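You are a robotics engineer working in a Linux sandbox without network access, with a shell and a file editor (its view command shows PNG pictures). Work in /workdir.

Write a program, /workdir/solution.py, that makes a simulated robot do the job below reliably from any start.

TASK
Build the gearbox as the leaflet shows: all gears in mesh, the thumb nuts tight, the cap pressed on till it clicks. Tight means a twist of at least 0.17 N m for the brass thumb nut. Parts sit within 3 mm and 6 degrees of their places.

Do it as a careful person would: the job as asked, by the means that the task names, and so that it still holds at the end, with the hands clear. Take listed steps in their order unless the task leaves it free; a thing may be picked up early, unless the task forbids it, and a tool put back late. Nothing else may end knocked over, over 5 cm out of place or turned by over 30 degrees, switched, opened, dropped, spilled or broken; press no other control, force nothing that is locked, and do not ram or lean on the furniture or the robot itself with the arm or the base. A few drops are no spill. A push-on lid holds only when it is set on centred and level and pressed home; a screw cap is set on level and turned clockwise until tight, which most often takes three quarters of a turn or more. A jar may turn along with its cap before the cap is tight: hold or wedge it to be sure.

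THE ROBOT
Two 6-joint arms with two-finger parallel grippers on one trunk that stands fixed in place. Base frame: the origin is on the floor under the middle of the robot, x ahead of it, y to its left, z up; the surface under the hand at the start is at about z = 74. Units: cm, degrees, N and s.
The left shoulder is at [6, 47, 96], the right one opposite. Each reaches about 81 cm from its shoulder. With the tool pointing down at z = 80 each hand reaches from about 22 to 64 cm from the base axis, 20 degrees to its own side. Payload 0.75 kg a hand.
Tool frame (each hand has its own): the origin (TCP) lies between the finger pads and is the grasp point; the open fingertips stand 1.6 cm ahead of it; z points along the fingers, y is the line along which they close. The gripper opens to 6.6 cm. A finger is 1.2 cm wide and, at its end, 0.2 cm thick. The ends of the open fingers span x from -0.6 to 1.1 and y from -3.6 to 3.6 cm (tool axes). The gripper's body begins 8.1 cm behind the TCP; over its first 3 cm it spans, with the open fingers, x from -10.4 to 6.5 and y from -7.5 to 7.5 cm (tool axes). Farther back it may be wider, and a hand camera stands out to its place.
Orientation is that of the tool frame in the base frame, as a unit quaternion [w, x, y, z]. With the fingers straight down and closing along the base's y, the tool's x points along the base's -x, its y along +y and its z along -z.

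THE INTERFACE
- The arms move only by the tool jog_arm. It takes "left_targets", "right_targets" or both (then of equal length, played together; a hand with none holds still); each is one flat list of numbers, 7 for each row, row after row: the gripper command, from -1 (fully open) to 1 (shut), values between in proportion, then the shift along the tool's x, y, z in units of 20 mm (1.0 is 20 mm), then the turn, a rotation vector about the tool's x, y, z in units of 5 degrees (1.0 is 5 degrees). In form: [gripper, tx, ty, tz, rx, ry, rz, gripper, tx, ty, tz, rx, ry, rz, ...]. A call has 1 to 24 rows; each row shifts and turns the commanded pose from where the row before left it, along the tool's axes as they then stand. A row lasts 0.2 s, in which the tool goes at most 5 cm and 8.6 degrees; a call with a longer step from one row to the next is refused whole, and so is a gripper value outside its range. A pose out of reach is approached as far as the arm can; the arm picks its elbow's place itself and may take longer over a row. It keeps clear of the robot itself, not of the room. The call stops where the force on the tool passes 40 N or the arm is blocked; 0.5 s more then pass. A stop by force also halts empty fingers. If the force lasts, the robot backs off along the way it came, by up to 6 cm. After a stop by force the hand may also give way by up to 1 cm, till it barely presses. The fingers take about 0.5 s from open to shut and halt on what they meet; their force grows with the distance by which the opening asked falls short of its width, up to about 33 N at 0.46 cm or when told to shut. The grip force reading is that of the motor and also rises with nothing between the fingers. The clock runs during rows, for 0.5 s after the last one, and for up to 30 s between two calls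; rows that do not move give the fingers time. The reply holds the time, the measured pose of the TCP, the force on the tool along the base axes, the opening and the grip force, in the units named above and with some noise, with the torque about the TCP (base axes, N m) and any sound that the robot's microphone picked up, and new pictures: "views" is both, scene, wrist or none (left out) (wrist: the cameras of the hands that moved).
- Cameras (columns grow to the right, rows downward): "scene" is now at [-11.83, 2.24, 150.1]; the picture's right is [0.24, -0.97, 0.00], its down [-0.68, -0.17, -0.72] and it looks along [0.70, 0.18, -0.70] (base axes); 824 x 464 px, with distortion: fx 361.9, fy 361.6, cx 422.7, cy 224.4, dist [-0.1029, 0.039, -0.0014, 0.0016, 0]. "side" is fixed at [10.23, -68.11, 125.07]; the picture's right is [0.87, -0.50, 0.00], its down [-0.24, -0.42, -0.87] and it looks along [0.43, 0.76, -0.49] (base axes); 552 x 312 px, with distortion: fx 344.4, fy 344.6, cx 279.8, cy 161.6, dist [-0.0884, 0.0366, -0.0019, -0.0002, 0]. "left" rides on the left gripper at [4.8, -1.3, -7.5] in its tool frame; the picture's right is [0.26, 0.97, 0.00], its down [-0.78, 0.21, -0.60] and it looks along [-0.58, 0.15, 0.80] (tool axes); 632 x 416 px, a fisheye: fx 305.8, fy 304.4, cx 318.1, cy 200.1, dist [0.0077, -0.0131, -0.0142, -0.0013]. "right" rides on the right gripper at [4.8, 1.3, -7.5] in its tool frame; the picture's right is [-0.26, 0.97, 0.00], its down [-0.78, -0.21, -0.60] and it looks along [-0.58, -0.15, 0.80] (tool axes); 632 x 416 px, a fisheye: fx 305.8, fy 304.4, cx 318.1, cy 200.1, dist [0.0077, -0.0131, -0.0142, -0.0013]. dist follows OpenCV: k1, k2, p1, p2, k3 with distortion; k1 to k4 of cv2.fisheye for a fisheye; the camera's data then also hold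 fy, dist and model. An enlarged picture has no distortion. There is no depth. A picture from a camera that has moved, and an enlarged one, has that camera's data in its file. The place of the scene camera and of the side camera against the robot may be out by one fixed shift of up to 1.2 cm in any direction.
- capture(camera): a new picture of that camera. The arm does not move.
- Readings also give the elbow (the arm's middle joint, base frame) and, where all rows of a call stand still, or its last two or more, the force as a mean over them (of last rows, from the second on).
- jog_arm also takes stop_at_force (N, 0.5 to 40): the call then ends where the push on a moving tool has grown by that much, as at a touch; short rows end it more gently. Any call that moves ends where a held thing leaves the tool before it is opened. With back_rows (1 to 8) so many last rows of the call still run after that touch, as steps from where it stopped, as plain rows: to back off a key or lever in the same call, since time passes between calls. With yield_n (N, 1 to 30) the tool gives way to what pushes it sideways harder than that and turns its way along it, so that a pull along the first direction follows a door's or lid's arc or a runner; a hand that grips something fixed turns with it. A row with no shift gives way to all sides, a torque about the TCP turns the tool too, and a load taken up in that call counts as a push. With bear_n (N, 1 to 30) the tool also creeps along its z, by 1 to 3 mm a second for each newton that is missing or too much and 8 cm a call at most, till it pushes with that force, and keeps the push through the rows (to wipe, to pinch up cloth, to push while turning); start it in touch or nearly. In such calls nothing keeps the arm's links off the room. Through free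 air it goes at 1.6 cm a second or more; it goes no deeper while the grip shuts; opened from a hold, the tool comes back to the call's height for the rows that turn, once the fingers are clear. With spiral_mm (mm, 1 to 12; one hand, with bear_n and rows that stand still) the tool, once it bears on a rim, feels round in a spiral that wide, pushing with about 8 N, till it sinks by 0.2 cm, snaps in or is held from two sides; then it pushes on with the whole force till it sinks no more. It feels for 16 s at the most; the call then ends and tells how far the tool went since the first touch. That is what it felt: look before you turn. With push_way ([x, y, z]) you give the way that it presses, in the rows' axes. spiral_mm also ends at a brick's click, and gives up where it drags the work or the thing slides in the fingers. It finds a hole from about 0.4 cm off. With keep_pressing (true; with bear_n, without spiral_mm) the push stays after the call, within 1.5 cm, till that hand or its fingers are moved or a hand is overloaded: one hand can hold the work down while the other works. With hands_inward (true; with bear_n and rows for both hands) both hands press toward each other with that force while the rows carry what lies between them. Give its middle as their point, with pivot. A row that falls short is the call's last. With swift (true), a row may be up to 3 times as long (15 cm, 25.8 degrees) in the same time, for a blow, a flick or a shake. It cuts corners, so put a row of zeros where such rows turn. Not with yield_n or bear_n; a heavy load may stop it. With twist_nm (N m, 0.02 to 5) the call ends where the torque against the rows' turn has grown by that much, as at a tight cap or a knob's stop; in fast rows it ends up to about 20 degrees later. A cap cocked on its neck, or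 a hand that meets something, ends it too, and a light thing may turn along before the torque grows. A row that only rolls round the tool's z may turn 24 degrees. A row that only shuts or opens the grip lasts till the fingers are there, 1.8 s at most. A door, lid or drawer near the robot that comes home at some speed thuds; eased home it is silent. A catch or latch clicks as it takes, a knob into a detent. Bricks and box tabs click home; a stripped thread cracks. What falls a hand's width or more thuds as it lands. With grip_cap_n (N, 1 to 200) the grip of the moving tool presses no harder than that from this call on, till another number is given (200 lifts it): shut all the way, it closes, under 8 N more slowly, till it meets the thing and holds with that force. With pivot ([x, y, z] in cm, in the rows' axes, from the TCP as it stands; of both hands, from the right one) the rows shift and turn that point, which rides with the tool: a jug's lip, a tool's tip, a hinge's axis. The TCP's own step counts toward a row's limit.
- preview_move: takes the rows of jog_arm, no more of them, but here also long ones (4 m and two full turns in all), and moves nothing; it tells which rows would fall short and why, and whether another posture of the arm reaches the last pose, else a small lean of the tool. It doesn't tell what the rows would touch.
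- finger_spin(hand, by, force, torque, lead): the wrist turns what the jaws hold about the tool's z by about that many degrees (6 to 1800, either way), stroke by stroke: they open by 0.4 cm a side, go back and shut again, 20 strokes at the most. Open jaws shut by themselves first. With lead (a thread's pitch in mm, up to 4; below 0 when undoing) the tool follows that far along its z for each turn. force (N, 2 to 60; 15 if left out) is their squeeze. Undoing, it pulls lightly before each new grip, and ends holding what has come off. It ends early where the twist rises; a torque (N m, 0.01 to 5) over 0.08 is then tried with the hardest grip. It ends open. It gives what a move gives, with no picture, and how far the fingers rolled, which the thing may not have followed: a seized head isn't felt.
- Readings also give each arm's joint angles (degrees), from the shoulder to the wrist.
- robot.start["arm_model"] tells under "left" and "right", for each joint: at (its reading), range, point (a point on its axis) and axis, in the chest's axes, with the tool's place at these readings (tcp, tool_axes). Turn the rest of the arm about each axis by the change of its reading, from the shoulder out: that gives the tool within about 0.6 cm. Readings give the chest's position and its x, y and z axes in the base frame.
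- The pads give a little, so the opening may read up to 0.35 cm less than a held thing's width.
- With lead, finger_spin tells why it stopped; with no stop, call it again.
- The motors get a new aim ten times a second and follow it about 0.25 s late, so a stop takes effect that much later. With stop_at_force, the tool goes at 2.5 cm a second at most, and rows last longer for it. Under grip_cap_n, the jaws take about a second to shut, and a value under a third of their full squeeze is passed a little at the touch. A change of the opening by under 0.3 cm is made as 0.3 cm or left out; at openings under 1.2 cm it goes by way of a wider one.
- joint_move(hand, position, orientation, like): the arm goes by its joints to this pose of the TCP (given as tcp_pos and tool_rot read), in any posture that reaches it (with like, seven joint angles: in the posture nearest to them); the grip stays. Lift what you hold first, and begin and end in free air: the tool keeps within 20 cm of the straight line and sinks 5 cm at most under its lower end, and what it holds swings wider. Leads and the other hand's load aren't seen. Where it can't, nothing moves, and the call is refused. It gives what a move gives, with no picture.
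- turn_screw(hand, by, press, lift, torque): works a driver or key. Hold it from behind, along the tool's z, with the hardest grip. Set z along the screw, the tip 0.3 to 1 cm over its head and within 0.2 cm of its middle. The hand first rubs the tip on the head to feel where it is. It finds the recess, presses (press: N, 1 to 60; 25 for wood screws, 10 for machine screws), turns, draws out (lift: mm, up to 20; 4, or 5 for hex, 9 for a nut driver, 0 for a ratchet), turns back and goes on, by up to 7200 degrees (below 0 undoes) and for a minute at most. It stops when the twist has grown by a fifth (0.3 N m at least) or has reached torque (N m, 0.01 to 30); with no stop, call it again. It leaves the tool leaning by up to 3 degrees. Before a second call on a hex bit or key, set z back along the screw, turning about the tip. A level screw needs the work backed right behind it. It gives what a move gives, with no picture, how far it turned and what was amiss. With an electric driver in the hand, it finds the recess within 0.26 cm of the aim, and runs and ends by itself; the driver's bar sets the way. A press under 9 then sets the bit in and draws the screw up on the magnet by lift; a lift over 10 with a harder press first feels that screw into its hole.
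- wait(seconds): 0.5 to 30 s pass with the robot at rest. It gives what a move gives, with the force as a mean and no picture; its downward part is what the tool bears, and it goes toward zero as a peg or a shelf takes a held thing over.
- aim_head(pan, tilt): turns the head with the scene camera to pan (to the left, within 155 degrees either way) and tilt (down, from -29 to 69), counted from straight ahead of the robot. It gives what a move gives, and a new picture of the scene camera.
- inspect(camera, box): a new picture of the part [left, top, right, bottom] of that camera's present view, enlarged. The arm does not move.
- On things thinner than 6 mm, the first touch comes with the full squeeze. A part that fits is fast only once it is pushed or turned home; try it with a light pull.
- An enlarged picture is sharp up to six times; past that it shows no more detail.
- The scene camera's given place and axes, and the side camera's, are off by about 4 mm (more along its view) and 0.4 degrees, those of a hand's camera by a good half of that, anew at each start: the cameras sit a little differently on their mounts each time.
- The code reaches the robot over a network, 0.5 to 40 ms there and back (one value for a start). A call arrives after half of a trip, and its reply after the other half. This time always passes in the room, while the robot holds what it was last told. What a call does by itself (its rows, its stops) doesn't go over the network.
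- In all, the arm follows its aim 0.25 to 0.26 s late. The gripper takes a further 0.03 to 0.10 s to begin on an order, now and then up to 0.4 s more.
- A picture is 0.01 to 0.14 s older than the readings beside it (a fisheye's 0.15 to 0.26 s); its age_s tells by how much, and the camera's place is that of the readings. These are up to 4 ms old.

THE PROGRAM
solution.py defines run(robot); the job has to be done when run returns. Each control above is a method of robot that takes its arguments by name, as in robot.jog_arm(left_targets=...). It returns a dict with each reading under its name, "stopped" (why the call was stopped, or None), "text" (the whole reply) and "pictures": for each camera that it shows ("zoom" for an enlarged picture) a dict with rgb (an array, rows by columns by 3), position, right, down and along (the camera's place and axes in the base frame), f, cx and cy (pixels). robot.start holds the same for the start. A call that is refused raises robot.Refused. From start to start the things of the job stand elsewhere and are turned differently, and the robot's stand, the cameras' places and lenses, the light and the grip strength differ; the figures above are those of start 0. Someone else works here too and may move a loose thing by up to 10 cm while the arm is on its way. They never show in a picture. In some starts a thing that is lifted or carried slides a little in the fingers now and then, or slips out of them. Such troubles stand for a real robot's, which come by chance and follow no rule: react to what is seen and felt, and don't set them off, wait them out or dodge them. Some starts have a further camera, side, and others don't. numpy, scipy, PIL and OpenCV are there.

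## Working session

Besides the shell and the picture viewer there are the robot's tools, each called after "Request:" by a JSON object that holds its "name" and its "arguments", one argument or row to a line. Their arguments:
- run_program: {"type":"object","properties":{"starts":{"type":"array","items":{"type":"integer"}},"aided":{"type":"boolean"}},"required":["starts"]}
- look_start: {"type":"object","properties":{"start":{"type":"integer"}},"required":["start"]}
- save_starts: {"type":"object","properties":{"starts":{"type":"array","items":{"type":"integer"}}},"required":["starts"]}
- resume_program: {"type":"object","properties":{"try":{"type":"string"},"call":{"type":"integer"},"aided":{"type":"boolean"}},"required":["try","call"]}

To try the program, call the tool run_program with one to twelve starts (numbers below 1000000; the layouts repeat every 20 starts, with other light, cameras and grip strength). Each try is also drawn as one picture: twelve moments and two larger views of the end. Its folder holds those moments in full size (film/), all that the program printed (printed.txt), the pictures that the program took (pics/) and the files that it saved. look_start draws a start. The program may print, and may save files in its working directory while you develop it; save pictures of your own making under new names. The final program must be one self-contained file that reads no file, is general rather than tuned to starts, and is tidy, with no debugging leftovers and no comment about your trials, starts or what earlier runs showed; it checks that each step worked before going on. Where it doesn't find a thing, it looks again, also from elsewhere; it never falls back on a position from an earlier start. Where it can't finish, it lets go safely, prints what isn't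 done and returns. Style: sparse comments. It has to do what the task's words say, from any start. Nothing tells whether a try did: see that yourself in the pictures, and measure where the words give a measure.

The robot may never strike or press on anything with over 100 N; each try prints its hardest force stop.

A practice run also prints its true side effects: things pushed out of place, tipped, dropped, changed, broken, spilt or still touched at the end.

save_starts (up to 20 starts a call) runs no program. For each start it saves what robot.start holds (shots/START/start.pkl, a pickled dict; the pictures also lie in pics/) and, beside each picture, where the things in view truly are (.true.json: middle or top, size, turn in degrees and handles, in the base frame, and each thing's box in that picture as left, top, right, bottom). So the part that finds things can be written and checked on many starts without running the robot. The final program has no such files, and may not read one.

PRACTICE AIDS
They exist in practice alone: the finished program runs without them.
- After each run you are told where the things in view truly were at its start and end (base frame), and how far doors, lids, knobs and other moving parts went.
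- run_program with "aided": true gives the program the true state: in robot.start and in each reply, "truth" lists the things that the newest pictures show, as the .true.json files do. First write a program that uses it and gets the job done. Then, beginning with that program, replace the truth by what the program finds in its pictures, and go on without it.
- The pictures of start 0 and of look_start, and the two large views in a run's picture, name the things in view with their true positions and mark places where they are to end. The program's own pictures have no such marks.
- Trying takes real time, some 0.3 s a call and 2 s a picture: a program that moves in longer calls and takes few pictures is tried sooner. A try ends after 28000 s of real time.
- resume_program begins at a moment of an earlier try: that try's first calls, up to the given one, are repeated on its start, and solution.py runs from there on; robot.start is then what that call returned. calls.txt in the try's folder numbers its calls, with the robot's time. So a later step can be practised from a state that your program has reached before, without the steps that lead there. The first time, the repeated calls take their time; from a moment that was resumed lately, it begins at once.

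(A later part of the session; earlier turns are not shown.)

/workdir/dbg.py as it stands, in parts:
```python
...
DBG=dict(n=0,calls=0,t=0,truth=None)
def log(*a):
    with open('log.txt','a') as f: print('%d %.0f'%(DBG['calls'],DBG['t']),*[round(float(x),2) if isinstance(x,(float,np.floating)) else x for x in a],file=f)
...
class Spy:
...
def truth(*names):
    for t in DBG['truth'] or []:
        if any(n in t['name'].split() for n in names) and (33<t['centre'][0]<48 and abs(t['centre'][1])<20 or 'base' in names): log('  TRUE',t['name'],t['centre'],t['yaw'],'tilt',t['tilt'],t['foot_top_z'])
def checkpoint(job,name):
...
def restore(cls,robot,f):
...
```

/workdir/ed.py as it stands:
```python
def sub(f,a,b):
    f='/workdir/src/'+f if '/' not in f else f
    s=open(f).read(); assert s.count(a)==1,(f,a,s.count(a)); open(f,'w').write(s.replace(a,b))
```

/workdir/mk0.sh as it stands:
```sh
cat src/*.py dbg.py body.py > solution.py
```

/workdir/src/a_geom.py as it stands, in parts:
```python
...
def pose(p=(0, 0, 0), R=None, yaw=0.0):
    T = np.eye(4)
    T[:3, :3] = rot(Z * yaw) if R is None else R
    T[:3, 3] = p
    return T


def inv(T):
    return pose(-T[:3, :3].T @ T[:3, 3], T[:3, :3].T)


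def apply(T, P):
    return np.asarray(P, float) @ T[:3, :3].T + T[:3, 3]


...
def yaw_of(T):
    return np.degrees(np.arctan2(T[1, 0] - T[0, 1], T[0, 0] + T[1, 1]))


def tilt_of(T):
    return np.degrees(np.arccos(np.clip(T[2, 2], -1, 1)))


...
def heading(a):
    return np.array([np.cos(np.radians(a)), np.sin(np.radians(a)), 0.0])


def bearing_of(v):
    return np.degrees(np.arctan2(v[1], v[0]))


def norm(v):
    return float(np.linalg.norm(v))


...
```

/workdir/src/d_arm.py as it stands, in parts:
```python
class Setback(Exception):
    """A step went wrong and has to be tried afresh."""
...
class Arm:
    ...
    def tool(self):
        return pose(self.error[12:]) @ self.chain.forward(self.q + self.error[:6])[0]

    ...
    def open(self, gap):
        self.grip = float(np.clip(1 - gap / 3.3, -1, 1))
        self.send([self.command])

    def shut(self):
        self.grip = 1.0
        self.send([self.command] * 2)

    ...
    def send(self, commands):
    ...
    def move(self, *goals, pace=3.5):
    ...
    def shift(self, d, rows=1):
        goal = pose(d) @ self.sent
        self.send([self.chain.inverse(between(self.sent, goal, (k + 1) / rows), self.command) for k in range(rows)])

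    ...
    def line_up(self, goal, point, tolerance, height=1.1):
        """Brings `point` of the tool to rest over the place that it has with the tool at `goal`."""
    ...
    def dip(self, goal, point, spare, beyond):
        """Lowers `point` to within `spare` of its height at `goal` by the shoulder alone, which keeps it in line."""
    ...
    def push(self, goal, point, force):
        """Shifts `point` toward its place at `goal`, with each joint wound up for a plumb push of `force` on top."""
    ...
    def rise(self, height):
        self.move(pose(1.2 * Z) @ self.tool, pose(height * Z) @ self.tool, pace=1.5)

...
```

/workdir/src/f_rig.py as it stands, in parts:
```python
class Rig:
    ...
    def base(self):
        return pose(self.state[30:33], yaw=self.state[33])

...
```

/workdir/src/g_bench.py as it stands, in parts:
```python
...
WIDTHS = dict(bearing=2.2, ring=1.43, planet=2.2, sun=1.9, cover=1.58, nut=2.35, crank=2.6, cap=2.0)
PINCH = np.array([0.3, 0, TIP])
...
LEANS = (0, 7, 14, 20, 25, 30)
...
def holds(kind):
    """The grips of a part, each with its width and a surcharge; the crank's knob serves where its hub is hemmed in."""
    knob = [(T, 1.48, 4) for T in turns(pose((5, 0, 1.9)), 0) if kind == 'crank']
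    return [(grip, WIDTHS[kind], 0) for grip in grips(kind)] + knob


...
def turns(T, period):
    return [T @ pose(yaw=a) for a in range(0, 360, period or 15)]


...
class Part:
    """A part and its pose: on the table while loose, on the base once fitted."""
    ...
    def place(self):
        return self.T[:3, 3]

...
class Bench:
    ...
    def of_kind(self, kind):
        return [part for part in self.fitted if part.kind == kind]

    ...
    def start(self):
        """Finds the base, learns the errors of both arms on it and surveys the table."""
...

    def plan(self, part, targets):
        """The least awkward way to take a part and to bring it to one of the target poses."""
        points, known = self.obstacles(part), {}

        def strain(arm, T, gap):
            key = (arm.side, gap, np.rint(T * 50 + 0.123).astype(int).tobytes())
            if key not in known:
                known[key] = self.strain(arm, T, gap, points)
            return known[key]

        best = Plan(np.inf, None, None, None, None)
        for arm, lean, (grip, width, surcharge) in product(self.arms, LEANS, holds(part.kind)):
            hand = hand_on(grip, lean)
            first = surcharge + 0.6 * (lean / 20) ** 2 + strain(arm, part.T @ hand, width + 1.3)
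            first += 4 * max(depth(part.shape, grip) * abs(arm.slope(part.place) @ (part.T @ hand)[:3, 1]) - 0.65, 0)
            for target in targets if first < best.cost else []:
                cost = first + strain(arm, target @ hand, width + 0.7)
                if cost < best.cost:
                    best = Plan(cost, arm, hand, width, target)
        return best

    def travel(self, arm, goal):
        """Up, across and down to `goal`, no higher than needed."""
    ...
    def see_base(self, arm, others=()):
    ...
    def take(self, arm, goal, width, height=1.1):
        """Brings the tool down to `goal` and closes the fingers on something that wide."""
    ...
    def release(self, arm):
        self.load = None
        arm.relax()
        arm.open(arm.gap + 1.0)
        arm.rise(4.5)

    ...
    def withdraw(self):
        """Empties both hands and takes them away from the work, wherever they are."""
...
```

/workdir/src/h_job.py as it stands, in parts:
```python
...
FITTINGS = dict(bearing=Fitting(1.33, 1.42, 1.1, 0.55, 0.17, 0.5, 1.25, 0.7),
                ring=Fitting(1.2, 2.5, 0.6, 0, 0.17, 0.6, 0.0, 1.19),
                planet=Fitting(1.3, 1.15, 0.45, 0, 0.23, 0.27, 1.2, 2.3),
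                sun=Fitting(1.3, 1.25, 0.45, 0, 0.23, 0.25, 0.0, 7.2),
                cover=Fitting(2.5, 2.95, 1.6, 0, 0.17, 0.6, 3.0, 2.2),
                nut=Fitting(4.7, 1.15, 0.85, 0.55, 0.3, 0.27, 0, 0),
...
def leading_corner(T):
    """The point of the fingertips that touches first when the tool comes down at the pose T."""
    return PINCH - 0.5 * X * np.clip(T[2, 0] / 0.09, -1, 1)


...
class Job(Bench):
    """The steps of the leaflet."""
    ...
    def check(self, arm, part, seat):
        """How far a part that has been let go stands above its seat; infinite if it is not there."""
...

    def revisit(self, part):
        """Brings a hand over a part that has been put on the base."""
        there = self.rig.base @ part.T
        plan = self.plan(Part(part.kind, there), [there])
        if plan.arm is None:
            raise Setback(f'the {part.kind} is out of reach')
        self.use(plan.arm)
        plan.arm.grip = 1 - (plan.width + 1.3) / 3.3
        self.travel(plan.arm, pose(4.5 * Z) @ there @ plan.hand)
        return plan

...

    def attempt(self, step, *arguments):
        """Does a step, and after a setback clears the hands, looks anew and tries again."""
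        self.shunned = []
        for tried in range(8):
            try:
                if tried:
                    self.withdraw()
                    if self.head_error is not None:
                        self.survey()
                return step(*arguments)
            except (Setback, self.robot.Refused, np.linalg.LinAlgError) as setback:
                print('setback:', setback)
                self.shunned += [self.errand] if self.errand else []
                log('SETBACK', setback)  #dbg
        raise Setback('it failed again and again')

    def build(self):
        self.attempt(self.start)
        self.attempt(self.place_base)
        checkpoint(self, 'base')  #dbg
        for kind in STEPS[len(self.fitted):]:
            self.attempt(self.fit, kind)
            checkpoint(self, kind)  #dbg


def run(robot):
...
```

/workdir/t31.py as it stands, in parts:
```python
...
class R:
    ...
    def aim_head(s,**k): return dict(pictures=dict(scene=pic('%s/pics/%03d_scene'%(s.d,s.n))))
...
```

```bash
cd /workdir && python3 - <<'E'
from ed import sub
sub('g_bench.py','''    def plan(self, part, targets):''','''    def plan(self, part, targets, ways=None):''')
sub('g_bench.py','''product(self.arms, LEANS, holds(part.kind)):''','''product(self.arms, LEANS, ways or holds(part.kind)):''')
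sub('h_job.py','''    def revisit(self, part):''','''    def revisit(self, part, ways=None):''')
sub('h_job.py','''self.plan(Part(part.kind, there), [there])''','''self.plan(Part(part.kind, there), [there], ways)''')
sub('h_job.py','''    def attempt(self, step, *arguments):''','''    def straighten(self):
        """The crank's weight makes the shaft lean. Closing the fingers on the cap over the middle sets it upright."""
        cap, = self.of_kind('cap')
        across = [(pose(0.5 * Z, yaw=side + a), WIDTHS['cap'], abs(a) / 15) for side in (90, -90) for a in (0, 15, -15)]
        for _ in range(4):
            lean = cap.place[:2]
            if norm(lean) < 0.12:
                break
            upright = pose(np.r_[-0.2 * lean, FITTINGS['cap'].seat], yaw=bearing_of(lean))
            plan = self.revisit(Part('cap', upright), across)
            log('STRAIGHTEN', lean, plan.cost, plan.arm.side, tilt_of(-plan.hand))  #dbg
            self.see_base(plan.arm)
            goal = self.rig.base @ upright @ plan.hand
            self.take(plan.arm, goal, plan.width, 1.5)
            for _ in range(3):
                if abs((inv(goal) @ plan.arm.tool @ np.r_[PINCH, 1])[1]) > 0.06:
                    plan.arm.push(goal, PINCH, 0)
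                log('  centred', apply(inv(goal) @ plan.arm.tool, PINCH) - PINCH)  #dbg
            self.release(plan.arm)
            if self.check(plan.arm, cap, upright) > FITTINGS['cap'].entered:
                raise Setback('the cap is not on its seat')
        if norm(cap.place[:2]) > 0.2:
            raise Setback('the shaft leans')

    def attempt(self, step, *arguments):''')
sub('h_job.py','''            checkpoint(self, kind)  #dbg
''','''            checkpoint(self, kind)  #dbg
        self.attempt(self.straighten)
''')
E
cp body.py body_fresh.py; cat > body.py <<'E'
_run=run
def final(robot):
    robot.aim_head(pan=0,tilt=55)
    for t in DBG['truth'] or []: log('  END',t['name'],t['centre'],t['yaw'],'tilt',t['tilt'],t['foot_top_z'])
STEPS=['bearing','sun','cover','crank','cap']
_seats=Job.seats
def seats(self,kind):
    if kind=='bearing': return turns(pose((0,0,1.33)),0)
    if kind=='sun': return turns(pose((0,0,1.3)),30)
    return _seats(self,kind)
Job.seats=seats
_st=Job.straighten
def st(self):
    _st(self); self.robot.wait(seconds=20); self.see_base(self.busy); truth('cap','sun','crank','base')
Job.straighten=st
def run(robot):
    robot=Spy(robot)
    if robot.start['t']<1:
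        try: _run(robot)
        except Exception:
            import traceback; log('CRASH',traceback.format_exc()); print('CRASH',traceback.format_exc()[-200:])
        return final(robot)
E
sh mk0.sh && python3 -c "import solution"
```

```text
(no output)
```

Request:
{"name": "run_program", "arguments": {
  "starts": [180,192,199,165,175,174],
  "aided": true
}}

```text
start 180: the program ran to its end; ended at 463 s after 404 calls; force stops 0; side effects: none; picture: runs/044_start180/film.png
truly, at the start (base frame, cm): gearbox base middle [52.5, 2.8, 76.9], turned -104.0 degrees; skate bearing middle [29.9, -6.8, 75.5], turned -71.0 degrees; skate bearing middle [31.7, -11.9, 75.5], turned -71.0 degrees; skate bearing middle [33.5, -17.0, 75.5], turned -71.0 degrees; skate bearing middle [35.3, -22.1, 75.5], turned -71.0 degrees; ring gear middle [53.2, 27.1, 74.6], turned 171.0 degrees; planet gear middle [30.5, 26.7, 75.1], turned -82.0 degrees; planet gear middle [37.0, 27.5, 75.1], turned -81.0 degrees; planet gear middle [32.6, 5.6, 75.1], turned -35.0 degrees; sun gear middle [40.6, 20.7, 77.6], turned -95.0 degrees; three-armed cover middle [50.9, -17.4, 75.1], turned 94.0 degrees; hand crank middle [31.3, 18.1, 75.7], turned 144.0 degrees; brass thumb nut middle [39.9, 11.8, 74.8], turned -129.0 degrees; brass thumb nut middle [32.6, -27.4, 74.8], turned -22.0 degrees; brass thumb nut middle [41.7, -15.5, 74.8], turned 31.0 degrees; shaft cap middle [47.5, -26.7, 74.7], turned -155.0 degrees
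truly, at the end (base frame, cm): gearbox base middle [39.1, 0.8, 76.9], turned -87.0 degrees; skate bearing middle [39.2, -0.6, 75.7], turned -99.0 degrees; skate bearing middle [31.6, -12.2, 75.5], turned -70.0 degrees; skate bearing middle [33.5, -17.2, 75.5], turned -70.0 degrees; skate bearing middle [35.3, -22.3, 75.5], turned -70.0 degrees; ring gear middle [53.2, 27.1, 74.6], turned 171.0 degrees; planet gear middle [30.5, 26.7, 75.1], turned -82.0 degrees; planet gear middle [37.0, 27.5, 75.1], turned -81.0 degrees; planet gear middle [46.9, 16.9, 75.1], turned -21.0 degrees; sun gear middle [39.2, -0.4, 78.9], turned -90.0 degrees; three-armed cover middle [39.9, -1.6, 77.6], turned 33.0 degrees; hand crank middle [39.1, 2.1, 82.2], turned 92.0 degrees; brass thumb nut middle [27.7, 14.0, 74.8], turned -144.0 degrees; brass thumb nut middle [32.6, -27.4, 74.8], turned -22.0 degrees; brass thumb nut middle [41.7, -15.5, 74.8], turned 31.0 degrees; shaft cap middle [39.2, -0.2, 82.4], turned -135.0 degrees
the gearbox is built

start 192: the program ran to its end; ended at 477 s after 404 calls; force stops 0; side effects: none; picture: runs/044_start192/film.png
truly, at the start (base frame, cm): gearbox base middle [52.6, -5.2, 76.9], turned -88.0 degrees; skate bearing middle [31.8, -13.0, 75.5], turned -97.0 degrees; skate bearing middle [31.1, -18.3, 75.5], turned -97.0 degrees; skate bearing middle [30.4, -23.7, 75.5], turned -97.0 degrees; skate bearing middle [29.8, -29.0, 75.5], turned -97.0 degrees; ring gear middle [52.7, 22.8, 74.6], turned -93.0 degrees; planet gear middle [50.0, 9.2, 75.1], turned -9.0 degrees; planet gear middle [32.4, 18.9, 75.1], turned 119.0 degrees; planet gear middle [36.5, -4.6, 75.1], turned 85.0 degrees; sun gear middle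 [40.6, 13.0, 77.6], turned -125.0 degrees; three-armed cover middle [54.2, -28.0, 75.1], turned -3.0 degrees; hand crank middle [32.2, 5.3, 75.7], turned 131.0 degrees; brass thumb nut middle [38.1, -23.7, 74.8], turned -113.0 degrees; brass thumb nut middle [37.7, -12.1, 74.8], turned -122.0 degrees; brass thumb nut middle [44.8, -18.3, 74.8], turned 104.0 degrees; shaft cap middle [42.7, 19.5, 74.7], turned 14.0 degrees
truly, at the end (base frame, cm): gearbox base middle [35.2, 0.6, 76.9], turned -92.0 degrees; skate bearing middle [35.1, -0.8, 75.6], turned -145.0 degrees; skate bearing middle [31.1, -18.5, 75.5], turned -97.0 degrees; skate bearing middle [30.4, -23.8, 75.5], turned -97.0 degrees; skate bearing middle [29.7, -29.2, 75.5], turned -97.0 degrees; ring gear middle [52.7, 22.8, 74.6], turned -93.0 degrees; planet gear middle [50.0, 9.2, 75.1], turned -9.0 degrees; planet gear middle [32.4, 18.9, 75.1], turned 119.0 degrees; planet gear middle [43.7, -28.9, 75.1], turned 55.0 degrees; sun gear middle [35.1, -0.7, 78.9], turned -123.0 degrees; three-armed cover middle [35.7, -1.9, 77.6], turned 28.0 degrees; hand crank middle [34.0, 1.4, 82.3], turned 117.0 degrees; brass thumb nut middle [38.1, -23.7, 74.8], turned -113.0 degrees; brass thumb nut middle [38.3, -17.2, 74.8], turned -121.0 degrees; brass thumb nut middle [44.8, -18.3, 74.8], turned 104.0 degrees; shaft cap middle [35.1, -0.7, 82.4], turned -15.0 degrees
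the gearbox is built

start 199: the program ran to its end; ended at 556 s after 473 calls; force stops 0; side effects: none; picture: runs/044_start199/film.png
truly, at the start (base frame, cm): gearbox base middle [55.5, -2.6, 76.9], turned -90.0 degrees; skate bearing middle [42.5, -13.8, 75.5], turned -87.0 degrees; skate bearing middle [42.8, -19.2, 75.5], turned -87.0 degrees; skate bearing middle [43.1, -24.6, 75.5], turned -87.0 degrees; skate bearing middle [43.5, -30.0, 75.5], turned -87.0 degrees; ring gear middle [56.5, 16.6, 74.6], turned -160.0 degrees; planet gear middle [40.3, 22.4, 75.1], turned 110.0 degrees; planet gear middle [39.7, -7.1, 75.1], turned 94.0 degrees; planet gear middle [37.3, 5.5, 75.1], turned -68.0 degrees; sun gear middle [39.0, -1.2, 77.6], turned 175.0 degrees; three-armed cover middle [55.0, -27.7, 75.1], turned 33.0 degrees; hand crank middle [43.3, 8.7, 75.7], turned -87.0 degrees; brass thumb nut middle [64.5, -15.2, 74.8], turned 28.0 degrees; brass thumb nut middle [53.4, -16.7, 74.8], turned -26.0 degrees; brass thumb nut middle [58.8, -16.4, 74.8], turned -12.0 degrees; shaft cap middle [37.7, 14.5, 74.7], turned -130.0 degrees
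truly, at the end (base frame, cm): gearbox base middle [40.7, 3.4, 76.9], turned -109.0 degrees; skate bearing middle [40.2, 2.1, 75.6], turned -47.0 degrees; skate bearing middle [42.6, -19.3, 75.5], turned -86.0 degrees; skate bearing middle [43.0, -24.7, 75.5], turned -86.0 degrees; skate bearing middle [43.4, -30.1, 75.5], turned -86.0 degrees; ring gear middle [56.5, 16.6, 74.6], turned -160.0 degrees; planet gear middle [40.3, 22.4, 75.1], turned 110.0 degrees; planet gear middle [49.3, -21.3, 75.1], turned 79.0 degrees; planet gear middle [51.5, -32.3, 75.1], turned -109.0 degrees; sun gear middle [40.3, 2.0, 78.9], turned -167.0 degrees; three-armed cover middle [41.3, 2.9, 77.6], turned 131.0 degrees; hand crank middle [41.9, 0.3, 82.3], turned -47.0 degrees; brass thumb nut middle [64.5, -15.2, 74.8], turned 28.0 degrees; brass thumb nut middle [53.4, -16.7, 74.8], turned -26.0 degrees; brass thumb nut middle [58.8, -16.4, 74.8], turned -12.0 degrees; shaft cap middle [40.3, 2.0, 82.4], turned -118.0 degrees
setback: the planet is not where it was
the gearbox is built

start 165: the program ran to its end; ended at 531 s after 465 calls; force stops 0; side effects: none; picture: runs/044_start165/film.png
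truly, at the start (base frame, cm): gearbox base middle [46.5, 4.8, 76.9], turned -79.0 degrees; skate bearing middle [28.3, 2.7, 75.5], turned -100.0 degrees; skate bearing middle [27.3, -2.6, 75.5], turned -100.0 degrees; skate bearing middle [26.4, -7.9, 75.5], turned -100.0 degrees; skate bearing middle [25.4, -13.2, 75.5], turned -100.0 degrees; ring gear middle [49.1, 29.8, 74.6], turned 5.0 degrees; planet gear middle [27.0, 32.9, 75.1], turned -46.0 degrees; planet gear middle [26.5, 25.7, 75.1], turned -102.0 degrees; planet gear middle [26.7, 18.5, 75.1], turned -90.0 degrees; sun gear middle [35.4, 31.1, 77.6], turned 40.0 degrees; three-armed cover middle [43.0, -15.1, 75.1], turned 26.0 degrees; hand crank middle [34.3, 17.7, 75.7], turned -92.0 degrees; brass thumb nut middle [52.5, 18.7, 74.8], turned -65.0 degrees; brass thumb nut middle [28.8, 9.0, 74.8], turned 90.0 degrees; brass thumb nut middle [34.0, 10.5, 74.8], turned -117.0 degrees; shaft cap middle [54.3, -9.7, 74.7], turned 152.0 degrees
truly, at the end (base frame, cm): gearbox base middle [38.8, 1.2, 76.9], turned -76.0 degrees; skate bearing middle [39.1, -0.2, 75.7], turned -119.0 degrees; skate bearing middle [27.1, -2.9, 75.5], turned -99.0 degrees; skate bearing middle [26.2, -8.2, 75.5], turned -99.0 degrees; skate bearing middle [25.3, -13.5, 75.5], turned -99.0 degrees; ring gear middle [49.1, 29.8, 74.6], turned 5.0 degrees; planet gear middle [27.0, 32.9, 75.1], turned -46.0 degrees; planet gear middle [26.5, 25.7, 75.1], turned -102.0 degrees; planet gear middle [26.7, 18.5, 75.1], turned -90.0 degrees; sun gear middle [39.1, -0.3, 78.9], turned -18.0 degrees; three-armed cover middle [40.1, -1.1, 77.6], turned 44.0 degrees; hand crank middle [39.6, -2.6, 82.3], turned -80.0 degrees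; brass thumb nut middle [52.5, 18.7, 74.8], turned -65.0 degrees; brass thumb nut middle [28.8, 9.0, 74.8], turned 90.0 degrees; brass thumb nut middle [41.5, 19.0, 74.8], turned -87.0 degrees; shaft cap middle [39.1, -0.4, 82.4], turned -152.0 degrees
setback: the shaft leans
the gearbox is built

start 175: the program ran to its end; ended at 729 s after 622 calls; force stops 0; side effects: none; picture: runs/044_start175/film.png
truly, at the start (base frame, cm): gearbox base middle [53.3, -7.3, 76.9], turned -82.0 degrees; skate bearing middle [38.4, -21.1, 75.5], turned -117.0 degrees; skate bearing middle [35.9, -25.9, 75.5], turned -117.0 degrees; skate bearing middle [33.5, -30.7, 75.5], turned -117.0 degrees; skate bearing middle [31.0, -35.5, 75.5], turned -117.0 degrees; ring gear middle [51.3, 10.9, 74.6], turned -92.0 degrees; planet gear middle [38.5, -11.8, 75.1], turned 73.0 degrees; planet gear middle [30.5, 3.0, 75.1], turned 102.0 degrees; planet gear middle [32.1, 12.5, 75.1], turned 84.0 degrees; sun gear middle [39.2, 6.7, 77.6], turned 31.0 degrees; three-armed cover middle [52.9, -24.8, 75.1], turned 5.0 degrees; hand crank middle [55.7, 22.4, 75.7], turned 10.0 degrees; brass thumb nut middle [35.3, -2.9, 74.8], turned 33.0 degrees; brass thumb nut middle [31.2, -8.0, 74.8], turned 69.0 degrees; brass thumb nut middle [48.4, -38.2, 74.8], turned -1.0 degrees; shaft cap middle [32.3, -16.2, 74.7], turned 4.0 degrees
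truly, at the end (base frame, cm): gearbox base middle [35.6, -0.7, 76.9], turned -103.0 degrees; skate bearing middle [35.3, -2.0, 75.7], turned -117.0 degrees; skate bearing middle [35.8, -26.1, 75.5], turned -117.0 degrees; skate bearing middle [33.4, -30.9, 75.5], turned -117.0 degrees; skate bearing middle [30.9, -35.7, 75.5], turned -117.0 degrees; ring gear middle [51.3, 10.9, 74.6], turned -92.0 degrees; planet gear middle [44.4, -28.0, 75.1], turned 59.0 degrees; planet gear middle [29.4, -22.1, 75.1], turned 87.0 degrees; planet gear middle [32.1, 12.5, 75.1], turned 84.0 degrees; sun gear middle [35.3, -2.1, 78.9], turned 20.0 degrees; three-armed cover middle [35.6, -3.3, 77.6], turned 17.0 degrees; hand crank middle [37.0, -3.6, 82.3], turned -39.0 degrees; brass thumb nut middle [40.4, -35.0, 74.8], turned -12.0 degrees; brass thumb nut middle [54.4, -35.0, 74.8], turned 27.0 degrees; brass thumb nut middle [48.4, -38.2, 74.8], turned -1.0 degrees; shaft cap middle [35.3, -2.2, 82.4], turned 85.0 degrees
setback: the shaft leans
setback: the shaft leans
the gearbox is built

start 174: the program ran to its end; ended at 529 s after 457 calls; force stops 0; side effects: none; picture: runs/044_start174/film.png
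truly, at the start (base frame, cm): gearbox base middle [50.5, 2.4, 76.9], turned -90.0 degrees; skate bearing middle [32.0, -7.9, 75.5], turned -90.0 degrees; skate bearing middle [32.0, -13.3, 75.5], turned -90.0 degrees; skate bearing middle [32.0, -18.7, 75.5], turned -90.0 degrees; skate bearing middle [32.0, -24.1, 75.5], turned -90.0 degrees; ring gear middle [52.4, 27.5, 74.6], turned -177.0 degrees; planet gear middle [33.6, 28.9, 75.1], turned 14.0 degrees; planet gear middle [40.2, 23.1, 75.1], turned 101.0 degrees; planet gear middle [39.2, -11.5, 75.1], turned -134.0 degrees; sun gear middle [38.9, 14.1, 77.6], turned 106.0 degrees; three-armed cover middle [52.3, -20.4, 75.1], turned 135.0 degrees; hand crank middle [33.2, 5.4, 75.7], turned 41.0 degrees; brass thumb nut middle [30.2, -3.6, 74.8], turned -178.0 degrees; brass thumb nut middle [59.6, -9.5, 74.8], turned 89.0 degrees; brass thumb nut middle [40.6, -22.1, 74.8], turned -74.0 degrees; shaft cap middle [36.9, -5.0, 74.7], turned 92.0 degrees
truly, at the end (base frame, cm): gearbox base middle [34.9, 4.5, 76.9], turned -70.0 degrees; skate bearing middle [35.3, 3.1, 75.6], turned -129.0 degrees; skate bearing middle [31.9, -13.5, 75.5], turned -90.0 degrees; skate bearing middle [31.9, -18.9, 75.5], turned -90.0 degrees; skate bearing middle [32.0, -24.3, 75.5], turned -90.0 degrees; ring gear middle [52.4, 27.5, 74.6], turned -177.0 degrees; planet gear middle [33.6, 28.9, 75.1], turned 14.0 degrees; planet gear middle [40.2, 23.1, 75.1], turned 101.0 degrees; planet gear middle [39.2, -11.5, 75.1], turned -134.0 degrees; sun gear middle [35.4, 3.2, 78.9], turned 110.0 degrees; three-armed cover middle [35.6, 4.4, 77.6], turned 170.0 degrees; hand crank middle [36.2, 1.0, 82.3], turned -70.0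 degrees; brass thumb nut middle [46.7, -13.3, 74.8], turned 152.0 degrees; brass thumb nut middle [59.6, -9.5, 74.8], turned 89.0 degrees; brass thumb nut middle [40.6, -22.1, 74.8], turned -74.0 degrees; shaft cap middle [35.4, 3.2, 82.4], turned -174.0 degrees
setback: the base is not where it was
the gearbox is built
```

```bash
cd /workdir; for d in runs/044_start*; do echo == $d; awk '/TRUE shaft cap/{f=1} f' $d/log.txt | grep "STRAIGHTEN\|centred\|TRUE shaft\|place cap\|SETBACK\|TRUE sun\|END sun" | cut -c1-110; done
```

```text
== runs/044_start165
313 343   TRUE shaft cap [39.2, -0.5, 82.6] -150.0 tilt 3 [81.8, 83.3]
313 343  place cap [0.26 0.01 7.86] 2.87
330 359   TRUE shaft cap [39.3, -0.4, 82.4] -150.0 tilt 3 [81.7, 83.2]
330 359  place cap [0.23 0.06 7.75] 2.67
331 364 STRAIGHTEN [0.23 0.06] 5.68 right 14.0
339 371   centred [-0.11  0.02 -0.15]
339 371   centred [-0.11  0.02 -0.15]
339 371   centred [-0.11  0.02 -0.15]
344 374   TRUE shaft cap [39.3, -0.4, 82.4] -150.0 tilt 3 [81.7, 83.2]
344 374  place cap [0.25 0.07 7.75] 2.24
345 378 STRAIGHTEN [0.25 0.07] 6.72 right 14.0
351 383   centred [ 0.06  0.14 -0.1 ]
352 384   centred [ 0.05  0.14 -0.1 ]
353 385   centred [ 0.05  0.14 -0.1 ]
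358 389   TRUE shaft cap [39.2, -0.5, 82.4] -150.0 tilt 3 [81.7, 83.2]
358 389  place cap [0.24 0.04 7.75] 2.22
359 393 STRAIGHTEN [0.24 0.04] 5.66 right 14.0
364 398   centred [ 0.12 -0.02  0.15]
364 398   centred [ 0.12 -0.02  0.15]
364 398   centred [ 0.12 -0.02  0.15]
369 402   TRUE shaft cap [39.1, -0.2, 82.4] -150.0 tilt 0 [81.7, 83.1]
369 402  place cap [0.02 0.16 7.57] 1.65
371 412 STRAIGHTEN [0.02 0.16] 2.76 left 14.0
380 420   centred [-0.14  0.04 -0.05]
380 420   centred [-0.14  0.04 -0.05]
380 420   centred [-0.14  0.04 -0.05]
385 423   TRUE shaft cap [39.2, -0.5, 82.4] -150.0 tilt 3 [81.7, 83.2]
385 423  place cap [0.23 0.02 7.79] 2.56
385 423 SETBACK the shaft leans
398 443 STRAIGHTEN [0.23 0.02] 5.25 right 14.0
412 455   centred [0.02 0.1  0.13]
413 456   centred [0.02 0.1  0.13]
414 456   centred [0.02 0.1  0.14]
419 460   TRUE shaft cap [39.2, -0.4, 82.4] -150.0 tilt 2 [81.7, 83.2]
419 460  place cap [0.23 0.01 7.75] 1.98
420 463 STRAIGHTEN [0.23 0.01] 4.9 right 14.0
427 470   centred [-0.18  0.05 -0.06]
427 470   centred [-0.18  0.05 -0.06]
427 470   centred [-0.18  0.05 -0.06]
432 474   TRUE shaft cap [39.2, -0.5, 82.5] -151.0 tilt 3 [81.7, 83.2]
432 474  place cap [0.25 0.02 7.75] 2.05
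433 477 STRAIGHTEN [0.25 0.02] 5.89 right 14.0
440 483   centred [-0.03  0.06  0.09]
440 483   centred [-0.03  0.06  0.09]
440 483   centred [-0.03  0.06  0.09]
445 487   TRUE shaft cap [39.2, -0.5, 82.5] -151.0 tilt 3 [81.7, 83.2]
445 487  place cap [0.24 0.02 7.74] 2.03
446 490 STRAIGHTEN [0.24 0.02] 5.53 right 14.0
452 496   centred [ 0.15 -0.04  0.05]
452 496   centred [ 0.15 -0.04  0.05]
452 496   centred [ 0.15 -0.04  0.05]
457 500   TRUE shaft cap [39.1, -0.4, 82.4] -152.0 tilt 2 [81.7, 83.2]
457 500  place cap [0.15 0.01 7.73] 1.08
460 522   TRUE sun gear [39.1, -0.3, 78.9] -18.0 tilt 2 [75.2, 82.6]
460 522   TRUE shaft cap [39.1, -0.4, 82.4] -152.0 tilt 2 [81.7, 83.2]
465 531   END sun gear [39.1, -0.3, 78.9] -18.0 tilt 2 [75.2, 82.6]
== runs/044_start174
429 479   TRUE shaft cap [35.5, 2.9, 82.6] -173.0 tilt 3 [81.8, 83.3]
429 479  place cap [0.24 0.06 7.82] 2.88
449 497   TRUE shaft cap [35.4, 3.2, 82.4] -174.0 tilt 0 [81.7, 83.1]
449 497  place cap [-0.01  0.03  7.68] 1.27
452 520   TRUE sun gear [35.4, 3.2, 78.9] 110.0 tilt 0 [75.3, 82.5]
452 520   TRUE shaft cap [35.4, 3.2, 82.4] -174.0 tilt 0 [81.7, 83.1]
457 529   END sun gear [35.4, 3.2, 78.9] 110.0 tilt 0 [75.3, 82.5]
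== runs/044_start175
423 471   TRUE shaft cap [35.5, -2.3, 82.6] 82.0 tilt 3 [81.8, 83.3]
423 471  place cap [0.14 0.23 7.85] 2.72
433 481   TRUE shaft cap [35.5, -2.3, 82.4] 82.0 tilt 3 [81.7, 83.2]
433 481  place cap [0.12 0.22 7.77] 2.58
434 486 STRAIGHTEN [0.12 0.22] 5.8 right 7.0
440 492   centred [ 0.02 -0.08  0.15]
441 492   centred [ 0.02 -0.08  0.15]
442 494   centred [ 0.02 -0.08  0.16]
447 497   TRUE shaft cap [35.5, -2.2, 82.4] 82.0 tilt 3 [81.7, 83.2]
447 497  place cap [0.1  0.26 7.73] 2.33
448 500 STRAIGHTEN [0.1  0.26] 6.87 right 7.0
458 509   centred [ 0.02  0.06 -0.01]
459 510   centred [-0.    0.05 -0.01]
459 510   centred [-0.    0.05 -0.01]
464 514   TRUE shaft cap [35.5, -2.3, 82.4] 82.0 tilt 3 [81.7, 83.2]
464 514  place cap [0.09 0.25 7.72] 2.31
465 518 STRAIGHTEN [0.09 0.25] 6.58 right 7.0
474 526   centred [ 0.07 -0.05  0.02]
474 526   centred [ 0.07 -0.05  0.02]
474 526   centred [ 0.07 -0.05  0.02]
479 529   TRUE shaft cap [35.5, -2.3, 82.4] 83.0 tilt 3 [81.7, 83.2]
479 529  place cap [0.07 0.24 7.72] 2.62
480 532 STRAIGHTEN [0.07 0.24] 6.0 right 7.0
485 538   centred [-0.    0.03 -0.03]
485 538   centred [-0.    0.03 -0.03]
485 538   centred [-0.    0.03 -0.03]
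490 542   TRUE shaft cap [35.5, -2.3, 82.4] 83.0 tilt 3 [81.7, 83.2]
490 542  place cap [0.07 0.24 7.7 ] 2.62
490 542 SETBACK the shaft leans
502 560 STRAIGHTEN [0.07 0.24] 7.14 left 14.0
509 566   centred [-0.13 -0.03 -0.14]
509 566   centred [-0.13 -0.03 -0.14]
509 566   centred [-0.13 -0.03 -0.14]
514 570   TRUE shaft cap [35.5, -2.3, 82.4] 83.0 tilt 3 [81.7, 83.2]
514 570  place cap [0.13 0.19 7.78] 2.16
516 580 STRAIGHTEN [0.13 0.19] 5.13 right 7.0
524 587   centred [0.16 0.05 0.19]
524 587   centred [0.16 0.05 0.19]
524 587   centred [0.16 0.05 0.19]
529 591   TRUE shaft cap [35.5, -2.3, 82.4] 84.0 tilt 3 [81.7, 83.2]
529 591  place cap [0.11 0.24 7.74] 2.21
530 595 STRAIGHTEN [0.11 0.24] 6.61 right 7.0
536 601   centred [0.01 0.08 0.04]
537 602   centred [-0.    0.08  0.04]
538 603   centred [-0.    0.08  0.04]
543 607   TRUE shaft cap [35.5, -2.3, 82.4] 84.0 tilt 3 [81.7, 83.2]
543 607  place cap [0.1  0.25 7.72] 2.03
544 610 STRAIGHTEN [0.1  0.25] 7.67 right 7.0
549 615   centred [-0.09  0.01 -0.08]
549 615   centred [-0.09  0.01 -0.08]
549 615   centred [-0.09  0.01 -0.08]
554 619   TRUE shaft cap [35.5, -2.3, 82.5] 84.0 tilt 3 [81.7, 83.2]
554 619  place cap [0.09 0.24 7.74] 2.03
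554 619 SETBACK the shaft leans
566 637 STRAIGHTEN [0.09 0.24] 7.3 left 14.0
582 651   centred [ 0.14 -0.1   0.22]
583 652   centred [ 0.11 -0.07  0.15]
584 653   centred [ 0.1  -0.05  0.15]
589 657   TRUE shaft cap [35.4, -2.2, 82.4] 85.0 tilt 2 [81.7, 83.2]
589 657  place cap [0.12 0.12 7.73] 1.33
591 668 STRAIGHTEN [0.12 0.12] 5.31 right 7.0
596 672   centred [ 0.01 -0.05  0.2 ]
596 672   centred [ 0.01 -0.05  0.2 ]
596 672   centred [ 0.01 -0.05  0.2 ]
601 676   TRUE shaft cap [35.4, -2.2, 82.4] 85.0 tilt 2 [81.7, 83.2]
601 676  place cap [0.08 0.12 7.78] 1.14
603 687 STRAIGHTEN [0.08 0.12] 5.34 left 20.0
609 692   centred [-0.03 -0.04  0.06]
609 692   centred [-0.03 -0.04  0.06]
609 692   centred [-0.03 -0.04  0.06]
614 697   TRUE shaft cap [35.3, -2.2, 82.4] 85.0 tilt 1 [81.7, 83.2]
614 697  place cap [0.03 0.06 7.77] 1.44
617 720   TRUE sun gear [35.3, -2.1, 78.9] 20.0 tilt 1 [75.3, 82.6]
617 720   TRUE shaft cap [35.3, -2.2, 82.4] 85.0 tilt 1 [81.7, 83.2]
622 730   END sun gear [35.3, -2.1, 78.9] 20.0 tilt 1 [75.3, 82.6]
== runs/044_start180
362 393   TRUE shaft cap [39.2, -0.2, 82.6] -134.0 tilt 3 [81.8, 83.3]
362 393  place cap [-0.37  0.1   7.76] 1.4
379 409   TRUE shaft cap [39.3, -0.2, 82.4] -134.0 tilt 3 [81.7, 83.2]
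379 409  place cap [-0.31  0.19  7.56] 1.86
381 418 STRAIGHTEN [-0.31  0.19] 12.07 left 14.0
391 427   centred [-0.02  0.02 -0.14]
391 427   centred [-0.02  0.02 -0.14]
391 427   centred [-0.02  0.02 -0.14]
396 431   TRUE shaft cap [39.2, -0.2, 82.4] -135.0 tilt 3 [81.7, 83.2]
396 431  place cap [ 0.01 -0.03  7.71] 16.74
399 454   TRUE sun gear [39.2, -0.4, 78.9] -90.0 tilt 3 [75.2, 82.6]
399 454   TRUE shaft cap [39.2, -0.2, 82.4] -135.0 tilt 3 [81.7, 83.2]
404 463   END sun gear [39.2, -0.4, 78.9] -90.0 tilt 3 [75.2, 82.6]
== runs/044_start192
383 433   TRUE shaft cap [35.0, -0.5, 82.6] -15.0 tilt 3 [81.8, 83.4]
383 433  place cap [-0.23 -0.08  7.85] 2.34
396 445   TRUE shaft cap [35.1, -0.7, 82.4] -15.0 tilt 1 [81.7, 83.1]
396 445  place cap [-0.05 -0.02  7.66] 1.21
399 468   TRUE sun gear [35.1, -0.7, 78.9] -123.0 tilt 1 [75.3, 82.5]
399 468   TRUE shaft cap [35.1, -0.7, 82.4] -15.0 tilt 1 [81.7, 83.1]
404 477   END sun gear [35.1, -0.7, 78.9] -123.0 tilt 1 [75.3, 82.5]
== runs/044_start199
454 513   TRUE shaft cap [40.5, 1.8, 82.6] -118.0 tilt 3 [81.8, 83.3]
454 513  place cap [0.11 0.23 7.94] 3.05
465 524   TRUE shaft cap [40.3, 2.0, 82.4] -118.0 tilt 1 [81.7, 83.1]
465 524  place cap [0.08 0.06 7.7 ] 0.9
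468 547   TRUE sun gear [40.3, 2.0, 78.9] -167.0 tilt 1 [75.3, 82.6]
468 547   TRUE shaft cap [40.3, 2.0, 82.4] -118.0 tilt 1 [81.7, 83.1]
473 556   END sun gear [40.3, 2.0, 78.9] -167.0 tilt 1 [75.3, 82.6]
```

```bash
cd /workdir && for d in runs/044_start{174,192,199,165,175,180}; do echo == $d; grep "END gearbox" $d/log.txt | cut -c1-70; awk '/TRUE shaft cap/{f++} f==1' $d/log.txt | grep -v "line \|travel\|measure\| base " | cut -c1-110; done
```

```text
== runs/044_start174
457 529   END gearbox base [34.9, 4.5, 76.9] -70.0 tilt 0 [74.0, 79.8]
429 479   TRUE shaft cap [35.5, 2.9, 82.6] -173.0 tilt 3 [81.8, 83.3]
429 479  place cap [0.24 0.06 7.82] 2.88
442 491  dip [0.33 1.04 1.72]
443 492    lower 0.0 [0.41 1.1  2.35] [-2.7, -5.4, 4.1]
444 493    lower 3.0 [0.23 3.41 1.38] [7.3, 12.4, 11.3]
445 494   TEXT ['heard: snap']
445 494  pressed [-0.72  4.3   0.79]
== runs/044_start192
404 477   END gearbox base [35.2, 0.6, 76.9] -92.0 tilt 0 [74.0, 79.8]
383 433   TRUE shaft cap [35.0, -0.5, 82.6] -15.0 tilt 3 [81.8, 83.4]
383 433  place cap [-0.23 -0.08  7.85] 2.34
390 440  dip [ 1.15 -2.43  0.55]
391 441    lower 0.0 [ 1.43 -3.83  1.43] [8.5, -12.9, 10.0]
392 442   TEXT ['heard: snap']
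392 442  pressed [ 1.44 -3.04  0.66]
== runs/044_start199
473 556   END gearbox base [40.7, 3.4, 76.9] -109.0 tilt 0 [74.0, 79.8
454 513   TRUE shaft cap [40.5, 1.8, 82.6] -118.0 tilt 3 [81.8, 83.3]
454 513  place cap [0.11 0.23 7.94] 3.05
459 519  dip [ 0.21 -0.35  0.02]
460 520    lower 0.0 [ 1.14 -0.98  1.46] [3.8, -6.3, 7.7]
461 521   TEXT ['heard: snap']
461 521    lower 3.0 [ 1.18 -1.23  0.38] [-1.2, 0.3, 10.9]
461 521  pressed [ 1.18 -1.23  0.88]
== runs/044_start165
465 531   END gearbox base [38.8, 1.2, 76.9] -76.0 tilt 0 [74.0, 79.8]
313 343   TRUE shaft cap [39.2, -0.5, 82.6] -150.0 tilt 3 [81.8, 83.3]
313 343  place cap [0.26 0.01 7.86] 2.87
322 352  dip [ 0.64 -0.23  0.93]
323 353    lower 0.0 [1.03 0.34 1.86] [-4.5, -5.0, 3.9]
324 354    lower 3.0 [1.46 1.36 1.45] [0.6, 0.9, 7.7]
325 355    lower 6.0 [1.69 2.09 0.8 ] [9.1, 8.3, 15.6]
326 356   TEXT ['heard: snap']
326 356  pressed [1.52 2.34 0.41]
== runs/044_start175
622 730   END gearbox base [35.6, -0.7, 76.9] -103.0 tilt 0 [74.0, 79.
423 471   TRUE shaft cap [35.5, -2.3, 82.6] 82.0 tilt 3 [81.8, 83.3]
423 471  place cap [0.14 0.23 7.85] 2.72
427 476  dip [0.14 0.5  0.47]
428 477    lower 0.0 [0.2  0.51 1.43] [-8.3, -12.5, 3.5]
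429 478   TEXT ['heard: snap']
429 478    lower 3.0 [0.15 0.89 0.28] [5.4, 8.8, 11.0]
429 478  pressed [0.15 0.89 0.78]
== runs/044_start180
404 463   END gearbox base [39.1, 0.8, 76.9] -87.0 tilt 0 [74.0, 79.8]
362 393   TRUE shaft cap [39.2, -0.2, 82.6] -134.0 tilt 3 [81.8, 83.3]
362 393  place cap [-0.37  0.1   7.76] 1.4
370 401  dip [1.04 0.9  1.23]
371 402    lower 0.0 [1.88 1.36 1.25] [9.7, 12.1, 12.3]
372 403    lower 3.0 [2.12 1.53 1.1 ] [8.1, 12.5, 14.9]
373 404    lower 6.0 [2.03 1.47 0.9 ] [9.4, 12.1, 16.9]
374 404    lower 9.0 [1.89 1.42 0.67] [8.6, 12.2, 19.2]
375 406   TEXT ['heard: snap']
375 406  pressed [1.94 0.59 0.66]
```

```bash
cd /workdir && cat > body.py <<'E'
_run=run
def peek(job,tag):
    job.robot.capture(camera='scene')
    t=[t for t in DBG['truth'] if t['name']=='shaft cap']; b=[t for t in DBG['truth'] if t['name']=='gearbox base']
    log('   PEEK',tag,*([t[0]['centre'],t[0]['tilt']] if t else []),*([b[0]['centre'],b[0]['yaw']] if b else []))
def prod(job,way,over):
    """way: unit direction in base frame of the side from which to push"""
    cap,=job.of_kind('cap')
    upright=pose((0,0,FITTINGS['cap'].seat),yaw=bearing_of(way))
    ways=[(pose((1.9,0,0.4),yaw=side),0.0,0) for side in (90,-90)]
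    plan=job.revisit(Part('cap',upright),ways); arm=plan.arm; arm.shut()
    log('PROD',plan.cost,arm.side,tilt_of(-plan.hand))
    job.see_base(arm)
    goal=job.rig.base@upright@plan.hand; out=job.rig.base[:3,:3]@way
    arm.line_up(goal,PINCH,0.09,1.3); arm.dip(goal,PINCH,0.12,-0.05)
    def gap():
        p=apply(inv(job.rig.base@upright)@arm.tool,PINCH); return p[0]-1.0-0.14-0.48*(1.21-p[2]),p
    for k in range(16):
        g,p=gap(); log('    gap',g,p)
        if g<-over+0.04: break
        arm.shift(-out*min(0.25,0.6*(g+over)+0.03))
    peek(job,'pushed')
    arm.move(pose(1.1*Z)@arm.tool,pace=0.09)
    log('    after',*gap()); peek(job,'left')
    arm.rise(3.5)
    job.check(arm,cap,upright)
def rub(job):
    cap,=job.of_kind('cap')
    plan=job.revisit(cap); arm=plan.arm; job.see_base(arm)
    lean=job.rig.base[:3,:2]@cap.place[:2]; way=-lean/norm(lean)
    turned=pose(R=arm.tool[:3,:3]); corner=leading_corner(turned)
    top=pose(apply(job.rig.base@cap.T,1.3*Z))@turned@pose(-corner)
    log('RUB',lean,arm.side)
    arm.open(0.7); job.travel(arm,pose(2.5*Z)@top); arm.line_up(top,corner,0.07); arm.dip(top,corner,0.1,0.05)
    arm.push(top,corner,5); p0=apply(arm.tool,corner); peek(job,'touch')
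    for k in range(12):
        d=apply(arm.tool,corner)-p0; log('    rub',d@way,d,arm.reply[arm.side+'_contact_force'])
        if d@way>norm(lean)-0.02: break
        arm.shift(way*0.12)
    peek(job,'rubbed')
    arm.send([arm.command-np.eye(6)[1]*0.3*k for k in range(1,13)])
    log('    after',apply(arm.tool,corner)-p0); peek(job,'left')
    arm.rise(4)
    job.check(arm,cap,pose((0,0,7.7)))
def run(robot):
    robot=Spy(robot)
    import glob
    t=robot.start['t']; f={343:'165/cp_0330',359:'165/cp_0330',481:'175/cp_0433',409:'180/cp_0379'}[round(t)]
    job=restore(Job,robot,'/workdir/runs/044_start%s_cap.pkl'%f)
    cap,=job.of_kind('cap'); way=heading(yaw_of(job.of_kind('crank')[0].T))
    for k in range(4):
        try:
            if norm(cap.place[:2])<0.17: log('RESET'); prod(job,-way,0.3)
            if k%2: rub(job)
            else: prod(job,way,0.2)
        except Setback as e: log('SETBACK',e); job.withdraw()
E
sh mk0.sh && python3 -c "import solution"; ls runs/044_start175/cp*; sed -n 433,435p runs/044_start175/calls.txt
```

```text
runs/044_start175/cp_0214_base.pkl
runs/044_start175/cp_0276_bearing.pkl
runs/044_start175/cp_0307_sun.pkl
runs/044_start175/cp_0346_cover.pkl
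runs/044_start175/cp_0385_crank.pkl
runs/044_start175/cp_0433_cap.pkl
433 480.8 s inspect
434 485.9 s jog_arm
435 486.6 s jog_arm
```

Request:
{"name": "resume_program", "arguments": {
  "try": "044_start175",
  "call": 433,
  "aided": true
}}

```text
start 175: the program ran to its end; ended at 610 s after 126 calls; force stops 0; side effects: none; picture: runs/045_start175/film.png
truly, at the start (base frame, cm): gearbox base middle [53.3, -7.3, 76.9], turned -82.0 degrees; skate bearing middle [38.4, -21.1, 75.5], turned -117.0 degrees; skate bearing middle [35.9, -25.9, 75.5], turned -117.0 degrees; skate bearing middle [33.5, -30.7, 75.5], turned -117.0 degrees; skate bearing middle [31.0, -35.5, 75.5], turned -117.0 degrees; ring gear middle [51.3, 10.9, 74.6], turned -92.0 degrees; planet gear middle [38.5, -11.8, 75.1], turned 73.0 degrees; planet gear middle [30.5, 3.0, 75.1], turned 102.0 degrees; planet gear middle [32.1, 12.5, 75.1], turned 84.0 degrees; sun gear middle [39.2, 6.7, 77.6], turned 31.0 degrees; three-armed cover middle [52.9, -24.8, 75.1], turned 5.0 degrees; hand crank middle [55.7, 22.4, 75.7], turned 10.0 degrees; brass thumb nut middle [35.3, -2.9, 74.8], turned 33.0 degrees; brass thumb nut middle [31.2, -8.0, 74.8], turned 69.0 degrees; brass thumb nut middle [48.4, -38.2, 74.8], turned -1.0 degrees; shaft cap middle [32.3, -16.2, 74.7], turned 4.0 degrees
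truly, at the end (base frame, cm): gearbox base middle [35.6, -0.6, 76.9], turned -103.0 degrees; skate bearing middle [35.3, -2.0, 75.7], turned -117.0 degrees; skate bearing middle [35.8, -26.1, 75.5], turned -117.0 degrees; skate bearing middle [33.4, -30.9, 75.5], turned -117.0 degrees; skate bearing middle [30.9, -35.7, 75.5], turned -117.0 degrees; ring gear middle [51.3, 10.9, 74.6], turned -92.0 degrees; planet gear middle [44.4, -28.0, 75.1], turned 59.0 degrees; planet gear middle [29.4, -22.1, 75.1], turned 87.0 degrees; planet gear middle [32.1, 12.5, 75.1], turned 84.0 degrees; sun gear middle [35.3, -2.1, 78.9], turned 18.0 degrees; three-armed cover middle [35.7, -3.3, 77.6], turned 17.0 degrees; hand crank middle [37.0, -3.8, 82.3], turned -42.0 degrees; brass thumb nut middle [40.4, -35.0, 74.8], turned -12.0 degrees; brass thumb nut middle [54.4, -35.0, 74.8], turned 27.0 degrees; brass thumb nut middle [48.4, -38.2, 74.8], turned -1.0 degrees; shaft cap middle [35.3, -2.2, 82.4], turned 82.0 degrees
```

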